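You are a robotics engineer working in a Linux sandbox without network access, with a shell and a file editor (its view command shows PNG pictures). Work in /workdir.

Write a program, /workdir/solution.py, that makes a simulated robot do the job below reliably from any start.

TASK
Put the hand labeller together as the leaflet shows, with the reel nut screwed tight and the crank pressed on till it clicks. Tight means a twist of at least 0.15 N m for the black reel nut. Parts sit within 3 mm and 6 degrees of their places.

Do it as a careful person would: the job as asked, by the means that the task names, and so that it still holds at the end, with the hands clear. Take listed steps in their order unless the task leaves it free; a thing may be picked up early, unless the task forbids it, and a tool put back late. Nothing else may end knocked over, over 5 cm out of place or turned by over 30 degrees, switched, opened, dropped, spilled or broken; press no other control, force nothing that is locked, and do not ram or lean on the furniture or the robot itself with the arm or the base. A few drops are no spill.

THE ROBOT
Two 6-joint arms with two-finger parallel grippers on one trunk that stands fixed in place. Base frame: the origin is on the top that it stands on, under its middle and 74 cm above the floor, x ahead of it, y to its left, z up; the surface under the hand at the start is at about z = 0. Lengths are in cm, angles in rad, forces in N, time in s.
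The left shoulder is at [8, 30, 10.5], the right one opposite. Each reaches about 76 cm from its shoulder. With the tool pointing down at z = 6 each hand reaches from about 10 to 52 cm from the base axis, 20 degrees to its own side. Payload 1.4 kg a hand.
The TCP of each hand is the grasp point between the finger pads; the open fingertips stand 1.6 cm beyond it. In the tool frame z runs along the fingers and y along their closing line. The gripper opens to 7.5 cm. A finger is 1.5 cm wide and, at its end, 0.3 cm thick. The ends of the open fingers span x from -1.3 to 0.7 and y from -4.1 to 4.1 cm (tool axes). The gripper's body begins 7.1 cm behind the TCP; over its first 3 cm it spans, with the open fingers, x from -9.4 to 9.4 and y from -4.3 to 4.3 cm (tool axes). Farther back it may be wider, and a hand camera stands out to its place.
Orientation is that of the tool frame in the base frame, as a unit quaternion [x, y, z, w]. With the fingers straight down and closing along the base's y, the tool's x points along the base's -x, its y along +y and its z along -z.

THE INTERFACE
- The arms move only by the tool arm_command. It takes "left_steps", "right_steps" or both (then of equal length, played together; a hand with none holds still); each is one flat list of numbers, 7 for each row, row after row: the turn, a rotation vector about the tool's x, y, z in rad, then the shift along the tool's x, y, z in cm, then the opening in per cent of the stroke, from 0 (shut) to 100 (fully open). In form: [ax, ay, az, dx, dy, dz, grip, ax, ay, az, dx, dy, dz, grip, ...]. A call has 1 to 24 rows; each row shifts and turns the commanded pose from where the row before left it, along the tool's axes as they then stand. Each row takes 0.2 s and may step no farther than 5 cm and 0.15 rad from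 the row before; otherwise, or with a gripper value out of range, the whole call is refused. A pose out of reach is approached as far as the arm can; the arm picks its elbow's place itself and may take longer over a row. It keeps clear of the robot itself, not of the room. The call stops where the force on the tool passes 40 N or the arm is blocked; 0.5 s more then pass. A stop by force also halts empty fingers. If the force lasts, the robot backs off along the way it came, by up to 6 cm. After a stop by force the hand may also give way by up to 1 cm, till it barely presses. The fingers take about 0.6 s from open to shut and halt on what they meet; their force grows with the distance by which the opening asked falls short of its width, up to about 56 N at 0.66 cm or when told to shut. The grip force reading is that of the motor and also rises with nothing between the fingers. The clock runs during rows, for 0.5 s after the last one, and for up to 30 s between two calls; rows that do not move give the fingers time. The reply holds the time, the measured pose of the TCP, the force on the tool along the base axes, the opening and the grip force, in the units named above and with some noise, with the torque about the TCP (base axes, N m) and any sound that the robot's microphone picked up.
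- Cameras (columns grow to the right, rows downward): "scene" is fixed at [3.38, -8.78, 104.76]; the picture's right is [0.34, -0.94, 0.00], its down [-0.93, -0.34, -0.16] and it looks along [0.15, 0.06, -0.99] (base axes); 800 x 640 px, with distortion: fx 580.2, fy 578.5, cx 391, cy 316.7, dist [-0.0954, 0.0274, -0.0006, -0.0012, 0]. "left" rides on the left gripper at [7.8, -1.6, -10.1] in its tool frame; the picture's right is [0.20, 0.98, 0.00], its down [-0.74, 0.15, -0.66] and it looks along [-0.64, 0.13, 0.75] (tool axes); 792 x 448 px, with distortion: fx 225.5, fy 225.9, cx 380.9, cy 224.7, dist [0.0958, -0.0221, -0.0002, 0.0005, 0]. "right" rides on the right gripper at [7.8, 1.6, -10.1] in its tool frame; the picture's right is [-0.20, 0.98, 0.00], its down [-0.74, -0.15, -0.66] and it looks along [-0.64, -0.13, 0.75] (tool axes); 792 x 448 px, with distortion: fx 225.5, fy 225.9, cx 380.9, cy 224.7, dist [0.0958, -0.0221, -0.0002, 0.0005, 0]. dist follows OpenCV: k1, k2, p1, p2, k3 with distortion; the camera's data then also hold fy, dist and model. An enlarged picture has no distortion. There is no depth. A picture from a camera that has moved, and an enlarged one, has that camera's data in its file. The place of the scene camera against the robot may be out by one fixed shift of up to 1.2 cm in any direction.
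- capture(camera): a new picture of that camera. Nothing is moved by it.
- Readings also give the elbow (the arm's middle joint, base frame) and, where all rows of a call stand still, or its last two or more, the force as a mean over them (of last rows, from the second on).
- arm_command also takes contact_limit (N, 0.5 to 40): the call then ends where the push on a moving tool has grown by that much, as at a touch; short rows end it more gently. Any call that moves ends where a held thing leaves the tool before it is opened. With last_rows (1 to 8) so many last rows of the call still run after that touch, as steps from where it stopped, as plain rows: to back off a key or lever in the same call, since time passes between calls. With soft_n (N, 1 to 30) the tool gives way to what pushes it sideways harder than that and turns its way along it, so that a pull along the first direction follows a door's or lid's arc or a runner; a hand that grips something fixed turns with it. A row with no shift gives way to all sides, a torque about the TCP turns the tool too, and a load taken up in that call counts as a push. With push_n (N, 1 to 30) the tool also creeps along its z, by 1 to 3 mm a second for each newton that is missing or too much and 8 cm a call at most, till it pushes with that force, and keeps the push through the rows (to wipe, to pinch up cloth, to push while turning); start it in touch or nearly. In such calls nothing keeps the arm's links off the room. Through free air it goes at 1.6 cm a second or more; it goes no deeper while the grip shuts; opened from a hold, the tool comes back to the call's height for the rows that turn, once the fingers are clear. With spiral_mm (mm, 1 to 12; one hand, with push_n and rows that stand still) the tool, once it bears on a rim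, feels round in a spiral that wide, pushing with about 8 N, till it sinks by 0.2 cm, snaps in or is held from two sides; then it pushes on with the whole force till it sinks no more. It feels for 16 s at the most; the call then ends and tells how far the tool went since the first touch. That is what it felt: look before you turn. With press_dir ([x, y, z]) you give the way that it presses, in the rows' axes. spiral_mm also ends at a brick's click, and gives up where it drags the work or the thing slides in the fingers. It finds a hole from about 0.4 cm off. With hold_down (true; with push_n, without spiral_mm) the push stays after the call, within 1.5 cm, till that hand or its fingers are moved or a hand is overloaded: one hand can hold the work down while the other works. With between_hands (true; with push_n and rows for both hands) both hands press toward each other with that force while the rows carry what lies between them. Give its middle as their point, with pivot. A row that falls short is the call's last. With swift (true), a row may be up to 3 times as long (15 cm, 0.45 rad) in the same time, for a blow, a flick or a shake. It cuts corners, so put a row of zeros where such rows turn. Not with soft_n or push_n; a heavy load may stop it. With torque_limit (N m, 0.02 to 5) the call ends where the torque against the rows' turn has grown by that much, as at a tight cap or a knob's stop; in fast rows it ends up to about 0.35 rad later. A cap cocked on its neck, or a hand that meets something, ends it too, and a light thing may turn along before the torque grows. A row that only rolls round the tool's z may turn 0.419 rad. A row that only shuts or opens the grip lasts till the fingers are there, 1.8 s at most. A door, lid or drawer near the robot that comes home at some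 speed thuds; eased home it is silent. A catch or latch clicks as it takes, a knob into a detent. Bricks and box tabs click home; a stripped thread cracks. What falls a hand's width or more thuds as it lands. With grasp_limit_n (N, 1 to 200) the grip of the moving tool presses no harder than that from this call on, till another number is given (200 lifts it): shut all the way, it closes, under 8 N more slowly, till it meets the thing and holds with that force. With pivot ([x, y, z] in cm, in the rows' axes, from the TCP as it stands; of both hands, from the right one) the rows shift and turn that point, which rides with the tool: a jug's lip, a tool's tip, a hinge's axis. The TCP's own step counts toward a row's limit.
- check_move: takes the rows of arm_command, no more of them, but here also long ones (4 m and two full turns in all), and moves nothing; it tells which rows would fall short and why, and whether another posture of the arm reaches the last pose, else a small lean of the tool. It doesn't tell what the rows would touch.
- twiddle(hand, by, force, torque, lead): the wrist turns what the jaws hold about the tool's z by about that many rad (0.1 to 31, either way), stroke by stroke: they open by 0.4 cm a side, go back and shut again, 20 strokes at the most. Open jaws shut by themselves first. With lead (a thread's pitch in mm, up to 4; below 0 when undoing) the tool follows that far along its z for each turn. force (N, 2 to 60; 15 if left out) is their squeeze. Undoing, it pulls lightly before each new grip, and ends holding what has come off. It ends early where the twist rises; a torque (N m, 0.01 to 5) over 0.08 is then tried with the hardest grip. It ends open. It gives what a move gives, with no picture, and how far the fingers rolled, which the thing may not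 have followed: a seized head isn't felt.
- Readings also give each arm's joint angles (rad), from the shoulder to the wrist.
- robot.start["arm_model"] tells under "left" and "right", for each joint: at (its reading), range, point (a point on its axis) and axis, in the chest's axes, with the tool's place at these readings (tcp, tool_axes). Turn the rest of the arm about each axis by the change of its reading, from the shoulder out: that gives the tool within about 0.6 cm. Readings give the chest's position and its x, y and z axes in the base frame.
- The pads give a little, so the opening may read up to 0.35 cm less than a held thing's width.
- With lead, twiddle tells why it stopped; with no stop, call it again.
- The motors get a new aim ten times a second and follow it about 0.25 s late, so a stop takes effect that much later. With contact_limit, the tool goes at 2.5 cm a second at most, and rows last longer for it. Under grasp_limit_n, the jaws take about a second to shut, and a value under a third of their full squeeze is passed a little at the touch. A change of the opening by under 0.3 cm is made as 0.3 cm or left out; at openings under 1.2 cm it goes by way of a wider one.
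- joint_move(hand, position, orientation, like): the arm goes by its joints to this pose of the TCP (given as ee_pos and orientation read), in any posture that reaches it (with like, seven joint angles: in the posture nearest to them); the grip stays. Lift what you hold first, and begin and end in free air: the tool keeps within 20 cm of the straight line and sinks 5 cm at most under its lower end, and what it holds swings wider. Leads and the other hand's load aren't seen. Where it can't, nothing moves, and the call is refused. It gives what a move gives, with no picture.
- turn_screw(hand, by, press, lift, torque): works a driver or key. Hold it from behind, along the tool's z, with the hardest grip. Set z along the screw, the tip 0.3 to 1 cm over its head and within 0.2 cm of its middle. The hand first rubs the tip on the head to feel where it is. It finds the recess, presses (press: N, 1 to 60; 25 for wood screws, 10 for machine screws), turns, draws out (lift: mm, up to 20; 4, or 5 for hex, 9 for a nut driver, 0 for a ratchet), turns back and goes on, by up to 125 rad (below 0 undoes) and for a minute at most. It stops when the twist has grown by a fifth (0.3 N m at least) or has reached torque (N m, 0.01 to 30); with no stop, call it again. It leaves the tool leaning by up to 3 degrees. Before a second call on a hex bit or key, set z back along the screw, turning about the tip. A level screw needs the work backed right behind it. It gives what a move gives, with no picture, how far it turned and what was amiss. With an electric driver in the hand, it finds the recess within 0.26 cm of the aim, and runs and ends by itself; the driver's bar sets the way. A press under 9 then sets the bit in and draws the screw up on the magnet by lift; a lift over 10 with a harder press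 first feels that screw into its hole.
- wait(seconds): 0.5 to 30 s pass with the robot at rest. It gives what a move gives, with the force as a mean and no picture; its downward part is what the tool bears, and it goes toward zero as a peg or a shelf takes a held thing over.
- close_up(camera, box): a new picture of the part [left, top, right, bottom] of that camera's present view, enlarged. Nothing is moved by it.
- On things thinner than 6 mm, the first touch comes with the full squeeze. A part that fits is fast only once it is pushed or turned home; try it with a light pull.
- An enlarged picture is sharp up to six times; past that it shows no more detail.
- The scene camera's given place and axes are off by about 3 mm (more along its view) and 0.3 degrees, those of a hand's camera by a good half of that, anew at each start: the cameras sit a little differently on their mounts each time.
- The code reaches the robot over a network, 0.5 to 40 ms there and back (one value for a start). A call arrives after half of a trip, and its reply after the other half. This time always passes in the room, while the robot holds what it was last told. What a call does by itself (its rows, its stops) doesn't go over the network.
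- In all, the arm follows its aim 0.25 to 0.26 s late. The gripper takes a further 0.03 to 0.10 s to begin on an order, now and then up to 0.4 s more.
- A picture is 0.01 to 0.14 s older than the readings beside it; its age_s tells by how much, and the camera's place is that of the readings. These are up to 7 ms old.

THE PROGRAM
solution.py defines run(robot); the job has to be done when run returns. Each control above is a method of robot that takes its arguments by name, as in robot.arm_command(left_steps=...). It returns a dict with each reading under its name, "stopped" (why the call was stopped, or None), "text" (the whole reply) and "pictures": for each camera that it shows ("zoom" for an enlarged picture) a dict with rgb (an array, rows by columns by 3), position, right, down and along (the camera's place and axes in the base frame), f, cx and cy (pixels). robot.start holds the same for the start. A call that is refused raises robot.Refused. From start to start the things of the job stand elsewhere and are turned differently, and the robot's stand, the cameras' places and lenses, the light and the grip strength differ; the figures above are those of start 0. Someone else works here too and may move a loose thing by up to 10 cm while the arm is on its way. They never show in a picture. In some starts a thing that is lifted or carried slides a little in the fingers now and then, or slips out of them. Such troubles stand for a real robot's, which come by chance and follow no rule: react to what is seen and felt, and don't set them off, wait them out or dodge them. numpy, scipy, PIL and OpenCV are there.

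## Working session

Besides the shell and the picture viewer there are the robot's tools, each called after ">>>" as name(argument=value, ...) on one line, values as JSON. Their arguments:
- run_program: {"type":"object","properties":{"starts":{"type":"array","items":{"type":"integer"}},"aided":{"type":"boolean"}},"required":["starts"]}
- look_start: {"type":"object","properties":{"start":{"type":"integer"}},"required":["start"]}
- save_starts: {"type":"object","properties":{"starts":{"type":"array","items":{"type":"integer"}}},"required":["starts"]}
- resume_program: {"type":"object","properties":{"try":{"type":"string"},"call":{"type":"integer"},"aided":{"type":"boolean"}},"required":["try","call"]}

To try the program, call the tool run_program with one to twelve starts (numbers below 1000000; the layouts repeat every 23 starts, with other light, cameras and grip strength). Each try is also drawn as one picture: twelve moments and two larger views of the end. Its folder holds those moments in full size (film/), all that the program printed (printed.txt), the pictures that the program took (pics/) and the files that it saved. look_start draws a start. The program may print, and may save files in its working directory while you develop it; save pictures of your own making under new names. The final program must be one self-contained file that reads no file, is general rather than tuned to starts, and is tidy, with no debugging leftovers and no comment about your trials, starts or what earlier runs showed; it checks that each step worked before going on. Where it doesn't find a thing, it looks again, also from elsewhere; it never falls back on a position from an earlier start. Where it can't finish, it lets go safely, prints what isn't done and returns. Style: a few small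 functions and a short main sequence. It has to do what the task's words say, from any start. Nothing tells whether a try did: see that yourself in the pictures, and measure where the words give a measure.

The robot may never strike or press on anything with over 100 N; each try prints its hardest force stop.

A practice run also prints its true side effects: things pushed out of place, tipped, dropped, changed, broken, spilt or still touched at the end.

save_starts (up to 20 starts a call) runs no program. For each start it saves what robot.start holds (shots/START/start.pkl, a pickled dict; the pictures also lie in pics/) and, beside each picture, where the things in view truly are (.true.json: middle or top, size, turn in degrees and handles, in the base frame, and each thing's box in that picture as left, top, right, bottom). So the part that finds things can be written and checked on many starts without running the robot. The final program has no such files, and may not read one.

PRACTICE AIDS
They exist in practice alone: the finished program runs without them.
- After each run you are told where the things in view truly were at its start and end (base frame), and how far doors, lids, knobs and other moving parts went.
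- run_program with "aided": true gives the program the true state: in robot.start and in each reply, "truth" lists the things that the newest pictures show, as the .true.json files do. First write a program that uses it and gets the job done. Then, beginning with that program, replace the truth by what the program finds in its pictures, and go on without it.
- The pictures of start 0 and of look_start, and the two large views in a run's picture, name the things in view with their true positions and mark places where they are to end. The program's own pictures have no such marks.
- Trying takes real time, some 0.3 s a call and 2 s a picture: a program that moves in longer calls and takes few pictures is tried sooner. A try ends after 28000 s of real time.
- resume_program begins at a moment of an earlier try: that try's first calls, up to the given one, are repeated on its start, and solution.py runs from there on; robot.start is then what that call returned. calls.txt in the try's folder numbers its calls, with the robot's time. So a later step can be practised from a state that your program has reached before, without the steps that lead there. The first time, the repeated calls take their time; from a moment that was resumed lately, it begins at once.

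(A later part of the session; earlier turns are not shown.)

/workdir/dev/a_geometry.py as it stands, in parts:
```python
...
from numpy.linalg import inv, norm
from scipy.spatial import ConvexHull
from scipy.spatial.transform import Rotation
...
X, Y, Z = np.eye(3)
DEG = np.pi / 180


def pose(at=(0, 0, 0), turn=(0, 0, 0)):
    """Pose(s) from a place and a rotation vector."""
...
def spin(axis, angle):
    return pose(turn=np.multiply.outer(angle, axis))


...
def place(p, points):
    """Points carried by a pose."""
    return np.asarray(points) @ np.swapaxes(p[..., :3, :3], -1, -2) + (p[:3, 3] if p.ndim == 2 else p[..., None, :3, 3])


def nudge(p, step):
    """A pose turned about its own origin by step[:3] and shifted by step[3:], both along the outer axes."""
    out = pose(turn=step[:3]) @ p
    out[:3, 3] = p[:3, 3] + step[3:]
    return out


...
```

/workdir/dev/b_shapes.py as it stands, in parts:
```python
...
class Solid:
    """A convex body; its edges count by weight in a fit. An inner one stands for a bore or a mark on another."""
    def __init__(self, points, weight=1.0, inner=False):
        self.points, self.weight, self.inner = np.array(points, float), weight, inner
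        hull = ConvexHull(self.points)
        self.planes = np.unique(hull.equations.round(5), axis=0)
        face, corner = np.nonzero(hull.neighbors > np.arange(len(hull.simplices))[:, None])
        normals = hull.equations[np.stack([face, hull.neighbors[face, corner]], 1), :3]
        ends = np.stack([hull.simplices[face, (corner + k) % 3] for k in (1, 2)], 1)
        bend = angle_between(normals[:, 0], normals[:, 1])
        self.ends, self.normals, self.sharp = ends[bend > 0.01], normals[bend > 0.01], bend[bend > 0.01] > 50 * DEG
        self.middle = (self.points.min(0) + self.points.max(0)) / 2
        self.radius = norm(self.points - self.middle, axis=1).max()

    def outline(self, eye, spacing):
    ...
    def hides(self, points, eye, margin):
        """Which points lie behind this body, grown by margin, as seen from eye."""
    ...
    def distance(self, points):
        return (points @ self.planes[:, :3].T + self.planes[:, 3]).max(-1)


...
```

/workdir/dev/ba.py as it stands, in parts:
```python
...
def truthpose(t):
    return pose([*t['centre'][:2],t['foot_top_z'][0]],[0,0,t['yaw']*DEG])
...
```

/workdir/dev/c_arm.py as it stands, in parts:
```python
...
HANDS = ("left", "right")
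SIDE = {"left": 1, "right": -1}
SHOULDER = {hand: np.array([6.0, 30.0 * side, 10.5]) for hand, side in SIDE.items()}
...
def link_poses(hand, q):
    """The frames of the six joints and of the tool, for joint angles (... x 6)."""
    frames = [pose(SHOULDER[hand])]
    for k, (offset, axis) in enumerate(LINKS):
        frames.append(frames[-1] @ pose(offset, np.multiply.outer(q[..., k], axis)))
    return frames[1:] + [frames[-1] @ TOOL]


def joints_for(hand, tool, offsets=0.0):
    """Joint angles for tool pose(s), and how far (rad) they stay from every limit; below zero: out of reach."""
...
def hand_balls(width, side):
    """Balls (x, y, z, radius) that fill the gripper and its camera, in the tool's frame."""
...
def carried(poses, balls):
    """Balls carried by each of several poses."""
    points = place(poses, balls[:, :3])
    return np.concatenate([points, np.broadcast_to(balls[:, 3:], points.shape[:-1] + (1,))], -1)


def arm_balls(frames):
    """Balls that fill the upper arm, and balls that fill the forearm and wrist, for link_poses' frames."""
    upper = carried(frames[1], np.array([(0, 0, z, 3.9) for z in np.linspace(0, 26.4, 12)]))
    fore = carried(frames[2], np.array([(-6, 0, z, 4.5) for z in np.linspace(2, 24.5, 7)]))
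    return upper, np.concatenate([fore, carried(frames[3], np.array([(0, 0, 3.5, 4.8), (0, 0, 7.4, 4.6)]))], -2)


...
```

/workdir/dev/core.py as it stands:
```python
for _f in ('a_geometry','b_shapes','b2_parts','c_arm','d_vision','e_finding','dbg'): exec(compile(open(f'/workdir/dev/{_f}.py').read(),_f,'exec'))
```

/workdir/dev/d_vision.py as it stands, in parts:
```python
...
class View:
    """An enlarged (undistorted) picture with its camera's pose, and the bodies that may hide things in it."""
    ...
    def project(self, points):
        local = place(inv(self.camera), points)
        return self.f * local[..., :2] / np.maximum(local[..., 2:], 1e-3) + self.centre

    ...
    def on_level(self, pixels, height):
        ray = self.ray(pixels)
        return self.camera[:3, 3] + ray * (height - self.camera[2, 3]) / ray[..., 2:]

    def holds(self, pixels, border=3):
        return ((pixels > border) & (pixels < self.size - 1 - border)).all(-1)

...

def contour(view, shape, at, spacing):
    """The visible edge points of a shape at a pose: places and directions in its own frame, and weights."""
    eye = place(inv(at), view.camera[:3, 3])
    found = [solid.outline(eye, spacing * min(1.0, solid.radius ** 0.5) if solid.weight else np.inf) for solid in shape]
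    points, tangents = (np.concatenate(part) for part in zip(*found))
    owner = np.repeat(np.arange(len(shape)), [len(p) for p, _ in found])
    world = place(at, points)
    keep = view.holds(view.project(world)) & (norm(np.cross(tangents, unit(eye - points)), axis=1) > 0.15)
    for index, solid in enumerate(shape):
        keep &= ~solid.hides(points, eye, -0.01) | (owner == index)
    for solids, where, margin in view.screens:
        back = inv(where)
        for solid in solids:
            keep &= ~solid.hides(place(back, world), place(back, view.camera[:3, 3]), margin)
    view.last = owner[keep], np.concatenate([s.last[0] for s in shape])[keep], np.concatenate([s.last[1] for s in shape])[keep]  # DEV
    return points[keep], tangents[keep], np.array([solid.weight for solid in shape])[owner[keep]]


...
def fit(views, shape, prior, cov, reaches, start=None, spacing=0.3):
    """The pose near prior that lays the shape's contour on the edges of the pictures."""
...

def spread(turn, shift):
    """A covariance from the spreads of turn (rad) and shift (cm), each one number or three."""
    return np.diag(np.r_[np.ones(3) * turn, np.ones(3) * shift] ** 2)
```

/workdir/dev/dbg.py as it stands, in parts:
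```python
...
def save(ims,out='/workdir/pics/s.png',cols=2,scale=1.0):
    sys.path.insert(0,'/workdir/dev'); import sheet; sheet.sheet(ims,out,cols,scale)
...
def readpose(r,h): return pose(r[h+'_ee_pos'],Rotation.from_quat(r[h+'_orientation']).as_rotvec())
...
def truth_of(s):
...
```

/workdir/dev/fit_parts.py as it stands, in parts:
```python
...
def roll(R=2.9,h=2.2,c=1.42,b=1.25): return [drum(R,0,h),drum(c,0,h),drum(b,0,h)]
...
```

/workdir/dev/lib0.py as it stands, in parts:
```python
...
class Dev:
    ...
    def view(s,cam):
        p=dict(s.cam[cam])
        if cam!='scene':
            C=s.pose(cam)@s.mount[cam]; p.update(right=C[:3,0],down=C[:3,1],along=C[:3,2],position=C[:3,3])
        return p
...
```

View /workdir/pics/s.png

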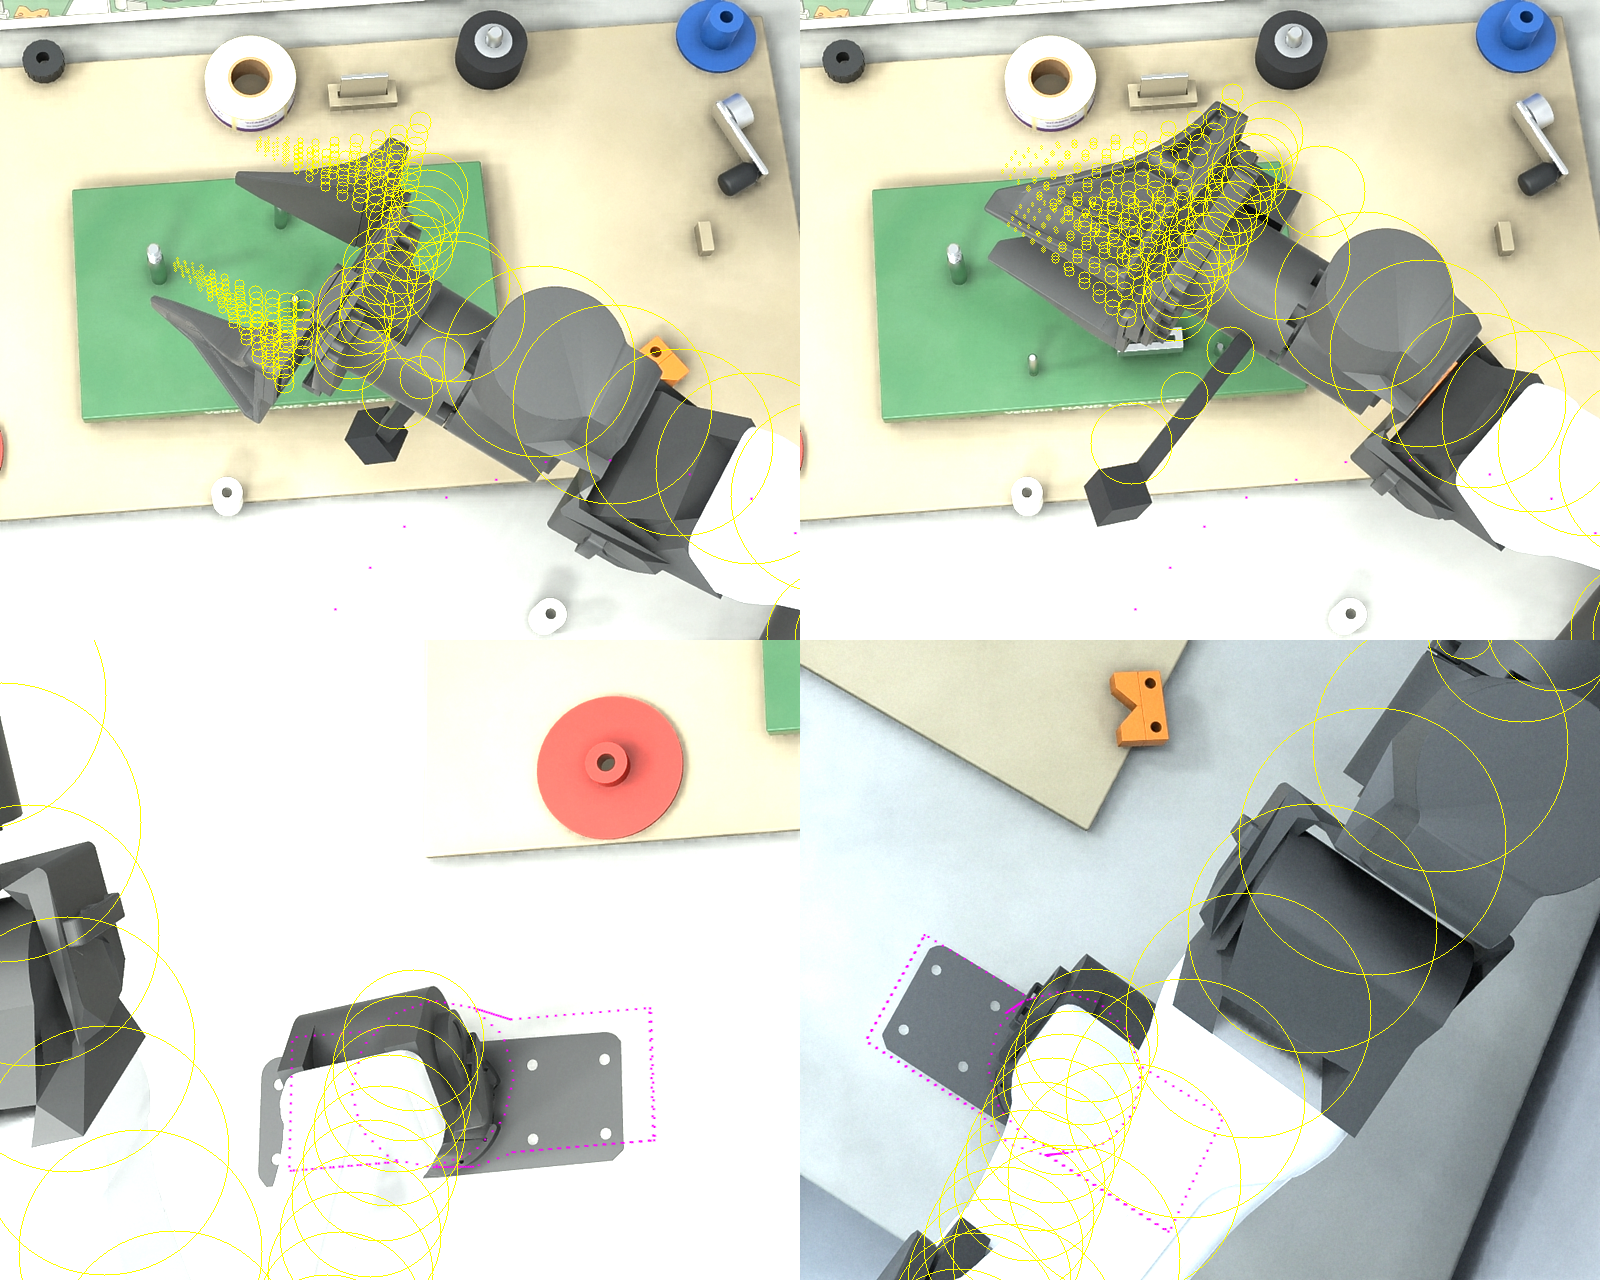

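```bash
cd /workdir; python3 - <<'E'
s=open('dev/c_arm.py').read()
s=s.replace("np.array([(0, 0, z, 3.9) for z in np.linspace(0, 26.4, 12)]))","np.array([(0, 2, 0, 3.8), (0, -2, 0, 3.8)] + [(0, 0, z, 3.9) for z in range(3, 28, 3)]))")
open('dev/c_arm.py','w').write(s)
s=open('dev/b_shapes.py').read()
s+='''

def moved(shape, at):
    return [Solid(place(at, solid.points), solid.weight, solid.inner) for solid in shape]


def gaps(balls, bodies, far=3.0):
    """The least distance, up to far, from balls (x, y, z, radius) to each solid of bodies (shape, pose)."""
    balls, out = balls.reshape(-1, 4), []
    for shape, at in bodies:
        local = place(inv(at), balls[:, :3])
        for solid in (s for s in shape if not s.inner):
            near = (np.abs(local - solid.middle) < solid.half + balls[:, 3:] + far).all(1)
            out.append((solid.distance(local[near]) - balls[near, 3]).min(initial=far))
    return np.array(out)
'''
s=s.replace("        self.radius = norm(self.points - self.middle, axis=1).max()\n","        self.half, self.radius = np.ptp(self.points, axis=0) / 2, norm(self.points - self.middle, axis=1).max()\n")
open('dev/b_shapes.py','w').write(s)
s=open('dev/d_vision.py').read()
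s=s.replace('''def contour(''','''def enlarge(robot, name, camera, points=None):
    """An enlarged picture of the part of a camera's view that holds these points, or of all of it."""
    lens = robot.start["pictures"][name]
    size = np.array(lens["rgb"].shape[1::-1])
    low, high = np.zeros(2), size
    if points is not None:
        local = place(inv(camera), points)
        flat = np.clip(local[:, :2] / np.maximum(local[:, 2:], 0.1), -1.6, 1.6)
        square = np.sum(flat ** 2, 1, keepdims=True)
        pixels = flat * (1 + lens["dist"][0] * square + lens["dist"][1] * square ** 2) * lens["f"] + (lens["cx"], lens["cy"])
        low, high = np.clip(pixels.min(0), 0, size), np.clip(pixels.max(0), 0, size)
    half = size / 2 * np.clip(1.1 * ((high - low) / size).max(), 1 / 6, 1)
    middle = np.clip((low + high) / 2, half, size - half)
    return robot.close_up(camera=name, box=[int(v) for v in np.r_[middle - half, middle + half]])["pictures"]["zoom"]


def around(middle, radius):
    return middle + radius * np.vstack([np.eye(3), -np.eye(3)])


def contour(''')
s=s.replace('''def spread(turn, shift):
    """A covariance from the spreads of turn (rad) and shift (cm), each one number or three."""
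    return np.diag(np.r_[np.ones(3) * turn, np.ones(3) * shift] ** 2)
''','''def spread(turn, shift, lever=np.zeros(3)):
    """A covariance from the spreads of turn (rad) and shift (cm), each one number or three, of a point at lever."""
    carry = np.eye(6)
    carry[3:, :3] = np.cross(lever, np.eye(3)).T
    return carry @ np.diag(np.r_[np.ones(3) * turn, np.ones(3) * shift] ** 2) @ carry.T


def best_fit(views, shape, priors, cov, reaches, keep=3, jitters=0):
    """Fit roughly from each of several poses, and from random ones about them, then finely from the best."""
    steps = np.vstack([np.zeros(6), 0.7 * RANDOM.multivariate_normal(np.zeros(6), cov, jitters)])
    spacing = max(0.4, max(solid.radius for solid in shape) / 15)
    rough = [(fit(views, shape, prior, cov, reaches[:1], nudge(prior, step), spacing), prior) for prior in priors for step in steps]
    rough.sort(key=lambda pair: -pair[0].score)
    return max((fit(views, shape, prior, cov, reaches[1:], first.at) for first, prior in rough[:keep]), key=lambda f: f.score)
''')
open('dev/d_vision.py','w').write(s)
s=open('dev/a_geometry.py').read()
s=s.replace("DEG = np.pi / 180\n","DEG = np.pi / 180\nRANDOM = np.random.default_rng(1)\n").replace("from scipy.spatial import ConvexHull","from scipy.ndimage import median_filter\nfrom scipy.optimize import least_squares\nfrom scipy.spatial import ConvexHull")
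s+='''

def levelled(p, height):
    """A pose with the same place and heading seen from above, but upright and at this height."""
    return pose((*p[:2, 3], height), np.arctan2(p[1, 0], p[0, 0]) * Z)


def within(p, points, half_x, half_y):
    """Which points lie over a level rectangle about a pose."""
    return (np.abs((points[..., :2] - p[:2, 3]) @ p[:2, :2]) < (half_x, half_y)).all(-1)
'''
open('dev/a_geometry.py','w').write(s)
E
cat > dev/e_finding.py <<'E'


# ---------------------------------------------------------------- finding things by their colour

def likeness(colours, colour):
    """How well (0 to 1) colours match a colour, in hue more strictly than in brightness."""
    seen, wanted = np.log(colours + 15), np.log(colour + 15)
    bright = seen.mean(-1) - wanted.mean()
    hue = norm(seen - wanted - bright[..., None], axis=-1) / (0.045 + 0.3 * norm(wanted - wanted.mean()))
    return np.exp(-0.5 * (hue ** 2 + (bright / 0.22) ** 2))


class Map:
    """A picture redrawn as the table seen from straight above, without what the robot (balls) hides."""

    CELL, LEVEL = 0.25, 1.6
    GRID = np.stack(np.meshgrid(np.arange(-4, 64, CELL), np.arange(-60, 60, CELL), LEVEL, indexing="ij"), -1)[:, :, 0]

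    def __init__(self, view, balls):
        self.view = view
        hidden = np.zeros(view.image.shape[:2], np.uint8)
        for ball in balls[place(inv(view.camera), balls[:, :3])[:, 2] > balls[:, 3] + 1]:
            radius = (ball[3] + 0.5) * view.f / norm(ball[:3] - view.camera[:3, 3])
            cv2.circle(hidden, view.project(ball[:3]).astype(int).tolist(), int(radius), 1, -1)
        pixels = view.project(self.GRID).astype(np.float32)
        self.shown = view.holds(pixels) & (cv2.remap(hidden, pixels, None, cv2.INTER_NEAREST) == 0)
        self.colours = cv2.remap(view.image, pixels, None, cv2.INTER_LINEAR) + 1
        self.light = np.ones_like(self.colours)

    def slab(self, tint, half_x, half_y, headings, height):
        """The pose of the rectangle within whose rim a tint (weights of log red, green, blue) stands out most."""
        tinted = np.log(self.colours + 15) @ tint
        tinted = np.where(self.shown, np.clip(tinted - np.median(tinted[self.shown]), -0.25, 0.25), 0).astype(np.float32)
        reach = int((np.hypot(half_x, half_y) + 3) / self.CELL)
        cells = np.stack(np.mgrid[-reach:reach + 1, -reach:reach + 1], -1) * self.CELL
        found = []
        for heading in headings:
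            core, inner, outer = (within(spin(Z, heading), cells, half_x + d, half_y + d) for d in (-2, 0, 2))
            kernel = (inner & ~core) / (inner & ~core).sum() - (outer & ~inner) / (outer & ~inner).sum()
            match = cv2.filter2D(tinted, -1, kernel, borderType=cv2.BORDER_CONSTANT)
            found.append((match.max(), *self.GRID[np.unravel_index(match.argmax(), match.shape)][:2], heading))
        _, x, y, heading = max(found)
        return pose((x, y, height), heading * Z)

    def balance(self, board, base):
        """Take the light's colour and unevenness out, and leave out the leaflet and the robot's stand."""
        ground = np.where(within(board, self.GRID, 33, 15)[..., None], WOOD, TABLE)
        ground[within(base, self.GRID, 13, 7.5)] = GREEN
        self.shown &= ~within(board @ pose((0, 40, 0)), self.GRID, 24, 21.5) & (norm(self.GRID[..., :2], axis=2) > 5)
        for shoulder in SHOULDER.values():
            self.shown &= ~within(pose(shoulder), self.GRID, 4, 10.5)
        light = self.colours / ground
        light[~self.shown] = np.median(light[self.shown], axis=0) if self.shown.any() else 1
        self.light = cv2.resize(median_filter(light[3::6, 3::6], (13, 13, 1)), self.shown.shape[::-1])

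    def spots(self, kind, taken, most=6):
        """Places, the likeliest first, where a patch of the kind's colour and size stands out on all sides."""
        like = (likeness(self.colours / self.light, kind.colour) * self.shown).astype(np.float32)
        size = kind.shape[0].radius / self.CELL
        rim = cv2.GaussianBlur(like, (0, 0), 0.2 * size)
        ring = [np.roll(rim, (1.4 * size * way[:2, 0]).round().astype(int), (0, 1)) for way in SPINS[::2]]
        contrast = cv2.GaussianBlur(like, (0, 0), 0.4 * size) - np.percentile(ring, 70, axis=0)
        for middle, radius in taken:
            contrast[norm((self.GRID - middle)[..., :2], axis=2) < radius] = 0
        while most and contrast.max() > 0.06:
            spot = self.GRID[np.unravel_index(contrast.argmax(), contrast.shape)]
            contrast[norm(self.GRID - spot, axis=2) < kind.shape[0].radius + 1] = 0
            most -= 1
            yield spot

    def agreement(self, kind, at):
        """How well the colours within the outline of a part's first solid match the part."""
        solid = kind.shape[0]
        points = place(at, solid.middle + 0.7 * (solid.points - solid.middle))
        cells = (self.view.on_level(self.view.project(points), self.LEVEL) - self.GRID[0, 0])[:, :2] / self.CELL
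        cells = tuple(np.clip(cells.round().astype(int), 0, np.array(self.shown.shape) - 1).T)
        return likeness(self.colours[cells] / self.light[cells], kind.colour).mean()


def identify(view, kind, spot, ground):
    """The best fit of a part, resting in any of its ways, that shows its first solid at spot."""
    fits = []
    for rest in kind.rests:
        upright = kind.round and abs(rest[2, 2]) > 0.99
        poses = SPINS[:1 if upright else None:2] @ rest
        middles = place(poses, kind.shape[0].middle[None])[:, 0]
        poses[:, :3, 3] += view.on_level(view.project(spot), ground + middles[0, 2]) - middles
        cov = spread((0.13, 0.13, 0.3), (0.6, 0.6, 0.4))
        fits.append(best_fit([view], kind.shape, poses, cov, (0.9, 0.5, 0.25, 0.12), 3, 8 if upright else 1))
    return max(fits, key=lambda f: f.score + 0.04 * (f is fits[0]))
E
cat > /tmp/t.py <<'E'
exec(open('/workdir/dev/ba.py').read())
KINDS=[COVER,SPOOL,NEST,ROLL,HUB,DRUM,ROLLER,CRANK,NUT]
for s in map(int,sys.argv[1:]):
    ds=[ld(f) for f in sorted(glob.glob(f'runs/007_start{s}/p*.pkl'))]; V=[View(d['pic']) for d in ds]; TT=truth_of(s); T={t['name'].split()[-1]:t for t in TT}
    t0=time.time(); B=[]
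    for h in HANDS:
        F=link_poses(h,joints_for(h,readpose(ds[0]['read'],h))[0]); B+=[*arm_balls(F),carried(F[-1],hand_balls(7.5,SIDE[h]))]
    balls=np.vstack(B)
    M=Map(V[0],balls); B=best_fit(V[:1],BOARD,[M.slab((1,0,-1),33,15,np.arange(-110,-69,2.5)*DEG,0)],spread([.01,.01,.03],[1,1,1]),[2,1,.6,.4],jitters=4)
    fix=levelled(B.at,0)@inv(B.at); board=fix@B.at
    for v in V: v.camera=fix@v.camera
    M=Map(V[0],balls); p=M.slab((-.5,1,-.5),13,7.5,np.arange(0,180,5)*DEG,.8); A=best_fit(V[:1],BASE,p@SPINS[::12],spread([.003,.003,.05],[1,1,.1]),[1.5,.7,.4])
    sh=A.at[:3,3]-truthpose(T['base'])[:3,3]; M.balance(board,A.at)
    print('---',s,f'{B.score:.2f} {A.score:.2f}',fmt(inv(truthpose(T['base']))@A.at),f'{time.time()-t0:.1f}s')
    def near(p):
        c=[(norm((v.project(p)-v.size/2)/v.size*2,np.inf),v) for v in V[1:]]
        return max([x for x in c if x[0]<.7] or [min(c,key=lambda x:x[0])],key=lambda x:x[1].f-x[0])[1]
    taken=[]
    for k in KINDS:
        line=[]; t0=time.time(); new=[]; worst=(0,0)
        for n,spot in enumerate(M.spots(k,taken,4)):
            g=.8 if within(board,spot,33,15) else 0
            f=identify(near(spot),k,spot,g); mid=place(f.at,k.middle)
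            d=min((norm((mid-sh-t['centre'])[:2]),t['tilt']) for t in TT if t['name'].split()[-1]==k.name.split()[-1])
            if d[0]<1: new.append((place(f.at,k.shape[0].middle),k.shape[0].radius*.9)); line.append(f"#{n} {f.score:.2f} c{M.agreement(k,f.at):.1f} d{d[0]:.1f}"+(f" TILT{np.degrees(np.arccos(f.at[2,2])):.0f}/{d[1]}" if abs(np.degrees(np.arccos(f.at[2,2]))-d[1])>8 else ''))
            else: worst=max(worst,(round(f.score,2),round(M.agreement(k,f.at),1)))
        taken+=new
        print(f'{k.name.split()[-1]}:',' '.join(line) or 'MISSED',f'({worst[0]:.2f} c{worst[1]})' if worst[0]>.3 else '',end=' | ')
    print()
E
(python3 /tmp/t.py 0 1 2 3 4 5 > /tmp/o1 2>&1 & python3 /tmp/t.py 6 7 8 9 10 11 > /tmp/o2 2>&1; wait); cat /tmp/o1 /tmp/o2
```

```text
--- 0 0.69 0.66 [0.09 0.91 0.12] [ 0.1  0.  -0.3] 0.7s
cover: #0 0.81 c0.7 d0.3  | spool: #0 0.70 c0.9 d0.3  | nest: #0 0.71 c0.5 d0.2  | roll: #0 0.81 c0.8 d0.2 (0.63 c0.5) | hub: #1 0.73 c0.9 d0.4  | drum: #2 0.77 c0.7 d0.3 (0.31 c0.7) | roller: MISSED (0.46 c0.8) | crank: #3 0.41 c0.4 d0.3 TILT104/114 (0.40 c0.3) | nut: #1 0.50 c0.8 d0.1 (0.37 c0.7) | 
--- 1 0.65 0.68 [0.17 1.1  0.22] [ 0.2 -0.1  0.3] 0.7s
cover: #0 0.84 c1.0 d0.4  | spool: #0 0.80 c0.8 d0.2  | nest: #0 0.77 c0.4 d0.2 (0.43 c0.2) | roll: #2 0.81 c0.9 d0.3  | hub: #2 0.71 c0.9 d0.5 TILT179/0  | drum: #1 0.77 c0.7 d0.1  | roller: #0 0.85 c0.8 d0.2 (0.34 c0.5) | crank: #3 0.67 c0.5 d0.1 (0.34 c0.6) | nut: #2 0.52 c0.7 d0.2 (0.62 c0.7) | 
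--- 2 0.70 0.65 [-0.09 -1.08  0.2 ] [ 0.2 -0.  -0.5] 0.6s
cover: #0 0.82 c0.8 d0.1  | spool: #0 0.80 c0.7 d0.4  | nest: #0 0.70 c0.7 d0.3 (0.60 c0.2) | roll: #2 0.80 c0.9 d0.1  | hub: #0 0.80 c0.9 d0.1  | drum: #1 0.80 c0.7 d0.3  | roller: #2 0.84 c0.8 d0.2  | crank: #0 0.40 c0.7 d0.3 (0.44 c0.6) | nut: #1 0.34 c0.8 d0.6 (0.61 c0.7) | 
--- 3 0.70 0.68 [-0.65  0.71  0.18] [0.1 0.  0.1] 0.7s
cover: #0 0.85 c0.5 d0.4  | spool: #0 0.80 c0.8 d0.2  | nest: #0 0.72 c0.5 d0.2 (0.41 c0.0) | roll: #3 0.77 c0.9 d0.1  | hub: #0 0.71 c0.7 d0.4  | drum: #0 0.80 c0.7 d0.1  | roller: MISSED (0.50 c0.6) | crank: #1 0.63 c0.6 d0.1 (0.32 c0.6) | nut: #1 0.44 c0.8 d0.2 (0.63 c0.4) | 
--- 4 0.61 0.64 [0.74 0.28 0.13] [ 0.1 -0.  -0.5] 0.6s
cover: #0 0.74 c0.9 d0.5  | spool: #0 0.72 c0.8 d0.1  | nest: #0 0.62 c0.9 d0.3 (0.54 c0.2) | roll: #1 0.76 c0.8 d0.4 (0.35 c0.3) | hub: MISSED  | drum: #0 0.73 c0.6 d0.3  | roller: #2 0.77 c0.4 d0.2  | crank: #2 0.46 c0.5 d0.3 (0.40 c0.8) | nut: #1 0.47 c0.8 d0.1 (0.63 c0.7) | 
--- 5 0.65 0.65 [-1.3   0.88  0.08] [0.2 0.  0.1] 0.6s
cover: #0 0.79 c0.8 d0.4  | spool: #0 0.73 c0.8 d0.3  | nest: #0 0.69 c0.7 d0.4 (0.40 c0.3) | roll: #3 0.79 c0.7 d0.4 (0.64 c0.4) | hub: MISSED  | drum: #2 0.75 c0.6 d0.3 (0.31 c0.4) | roller: MISSED (0.53 c0.5) | crank: #0 0.33 c0.6 d0.7 (0.54 c0.8) | nut: #0 0.61 c0.7 d0.1 (0.56 c0.7) | 
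--- 6 0.66 0.66 [0.23 0.27 0.08] [0.2 0.  0.2] 0.7s
cover: #0 0.82 c1.0 d0.5  | spool: #0 0.58 c0.7 d0.3  | nest: #0 0.79 c0.9 d0.3 (0.33 c0.2) | roll: #2 0.78 c0.7 d0.4  | hub: MISSED  | drum: #1 0.81 c0.6 d0.4  | roller: MISSED (0.44 c0.7) | crank: #1 0.50 c0.6 d0.3  | nut: #0 0.62 c0.6 d0.1 (0.39 c0.4) | 
--- 7 0.70 0.65 [-0.64  0.15  0.16] [0.2 0.  0.4] 0.7s
cover: #0 0.83 c0.9 d0.4  | spool: #0 0.77 c0.7 d0.1  | nest: #0 0.74 c0.8 d0.2 (0.37 c0.4) | roll: MISSED  | hub: #3 0.67 c0.9 d0.6 TILT179/0  | drum: #1 0.78 c0.7 d0.1 (0.32 c0.5) | roller: MISSED (0.44 c0.7) | crank: MISSED  | nut: #1 0.54 c0.8 d0.2 (0.50 c0.9) | 
--- 8 0.49 0.68 [-0.41  0.85  0.1 ] [ 0.1 -0.   0.3] 0.7s
cover: #0 0.79 c0.9 d0.3  | spool: #0 0.77 c0.9 d0.1  | nest: MISSED  | roll: MISSED  | hub: #0 0.78 c0.9 d0.3  | drum: #0 0.82 c0.6 d0.1  | roller: #0 0.86 c0.7 d0.1 (0.51 c0.7) | crank: MISSED (0.36 c0.8) | nut: #0 0.52 c0.9 d0.1 (0.37 c0.8) | 
--- 9 0.69 0.68 [-0.6  -0.88  0.09] [ 0.2 -0.   0.2] 0.7s
cover: #0 0.81 c0.5 d0.3  | spool: #0 0.66 c0.7 d0.3  | nest: #0 0.70 c0.7 d0.4 (0.57 c0.7) | roll: #3 0.81 c0.9 d0.2  | hub: #3 0.77 c0.9 d0.4  | drum: #1 0.78 c0.7 d0.3  | roller: MISSED  | crank: MISSED  | nut: #2 0.64 c0.8 d0.1 (0.37 c0.8) | 
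--- 10 0.68 0.68 [1.03 0.8  0.2 ] [ 0.1 -0.1 -0.6] 0.6s
cover: #0 0.81 c0.9 d0.4  | spool: #0 0.72 c0.8 d0.3  | nest: #0 0.70 c0.5 d0.2  | roll: #3 0.82 c0.9 d0.3 (0.37 c0.5) | hub: #2 0.75 c0.9 d0.3  | drum: #2 0.79 c0.6 d0.3 (0.48 c0.5) | roller: #3 0.86 c0.7 d0.3 (0.43 c0.5) | crank: MISSED (0.37 c0.7) | nut: #3 0.61 c0.8 d0.0 (0.55 c0.7) | 
--- 11 0.64 0.65 [ 0.65 -0.47  0.12] [ 0.  -0.2 -0.2] 0.6s
cover: #0 0.82 c0.8 d0.2  | spool: #0 0.70 c0.8 d0.5  | nest: #0 0.68 c0.8 d0.3 (0.38 c0.4) | roll: #2 0.80 c0.9 d0.3  | hub: #3 0.31 c0.9 d1.0 TILT171/0  | drum: MISSED  | roller: #0 0.85 c0.7 d0.5 (0.60 c0.5) | crank: MISSED (0.31 c0.9) | nut: #1 0.54 c0.8 d0.3 (0.35 c0.8) | 
```

```bash
cd /workdir; cat > /tmp/v.py <<'E'
exec(open('/workdir/dev/ba.py').read())
ims=[]
for s in map(int,sys.argv[1:]):
    ds=[ld(f) for f in sorted(glob.glob(f'runs/007_start{s}/p000*.pkl'))]; V=[View(d['pic']) for d in ds]; B=[]
    for h in HANDS:
        F=link_poses(h,joints_for(h,readpose(ds[0]['read'],h))[0]); B+=[*arm_balls(F),carried(F[-1],hand_balls(7.5,SIDE[h]))]
    balls=np.vstack(B)
    M=Map(V[0],balls); B=best_fit(V[:1],BOARD,[M.slab((1,0,-1),33,15,np.arange(-110,-69,2.5)*DEG,0)],spread([.01,.01,.03],[1,1,1]),[2,1,.6,.4],jitters=4)
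    fix=levelled(B.at,0)@inv(B.at); board=fix@B.at
    for v in V: v.camera=fix@v.camera
    M=Map(V[0],balls); p=M.slab((-.5,1,-.5),13,7.5,np.arange(0,180,5)*DEG,.8); M.balance(board,p)
    im=np.clip(M.colours/M.light*(0.5+0.5*M.shown[...,None]),0,255).astype(np.uint8); im=cv2.resize(im,None,fx=1.6,fy=1.6)
    for k,c in ((ROLLER,(255,0,255)),(HUB,(0,0,255)),(CRANK,(255,0,0)),(ROLL,(0,160,0))):
        for n,p in enumerate(M.spots(k,[],4)):
            u=((p-M.GRID[0,0])[:2]/M.CELL*1.6).astype(int)[::-1]; cv2.putText(im,str(n),u.tolist(),0,.5,c,2)
    ims.append(im)
save(ims)
E
python3 /tmp/v.py 0 6 7 9
```

```text
(no output)
```

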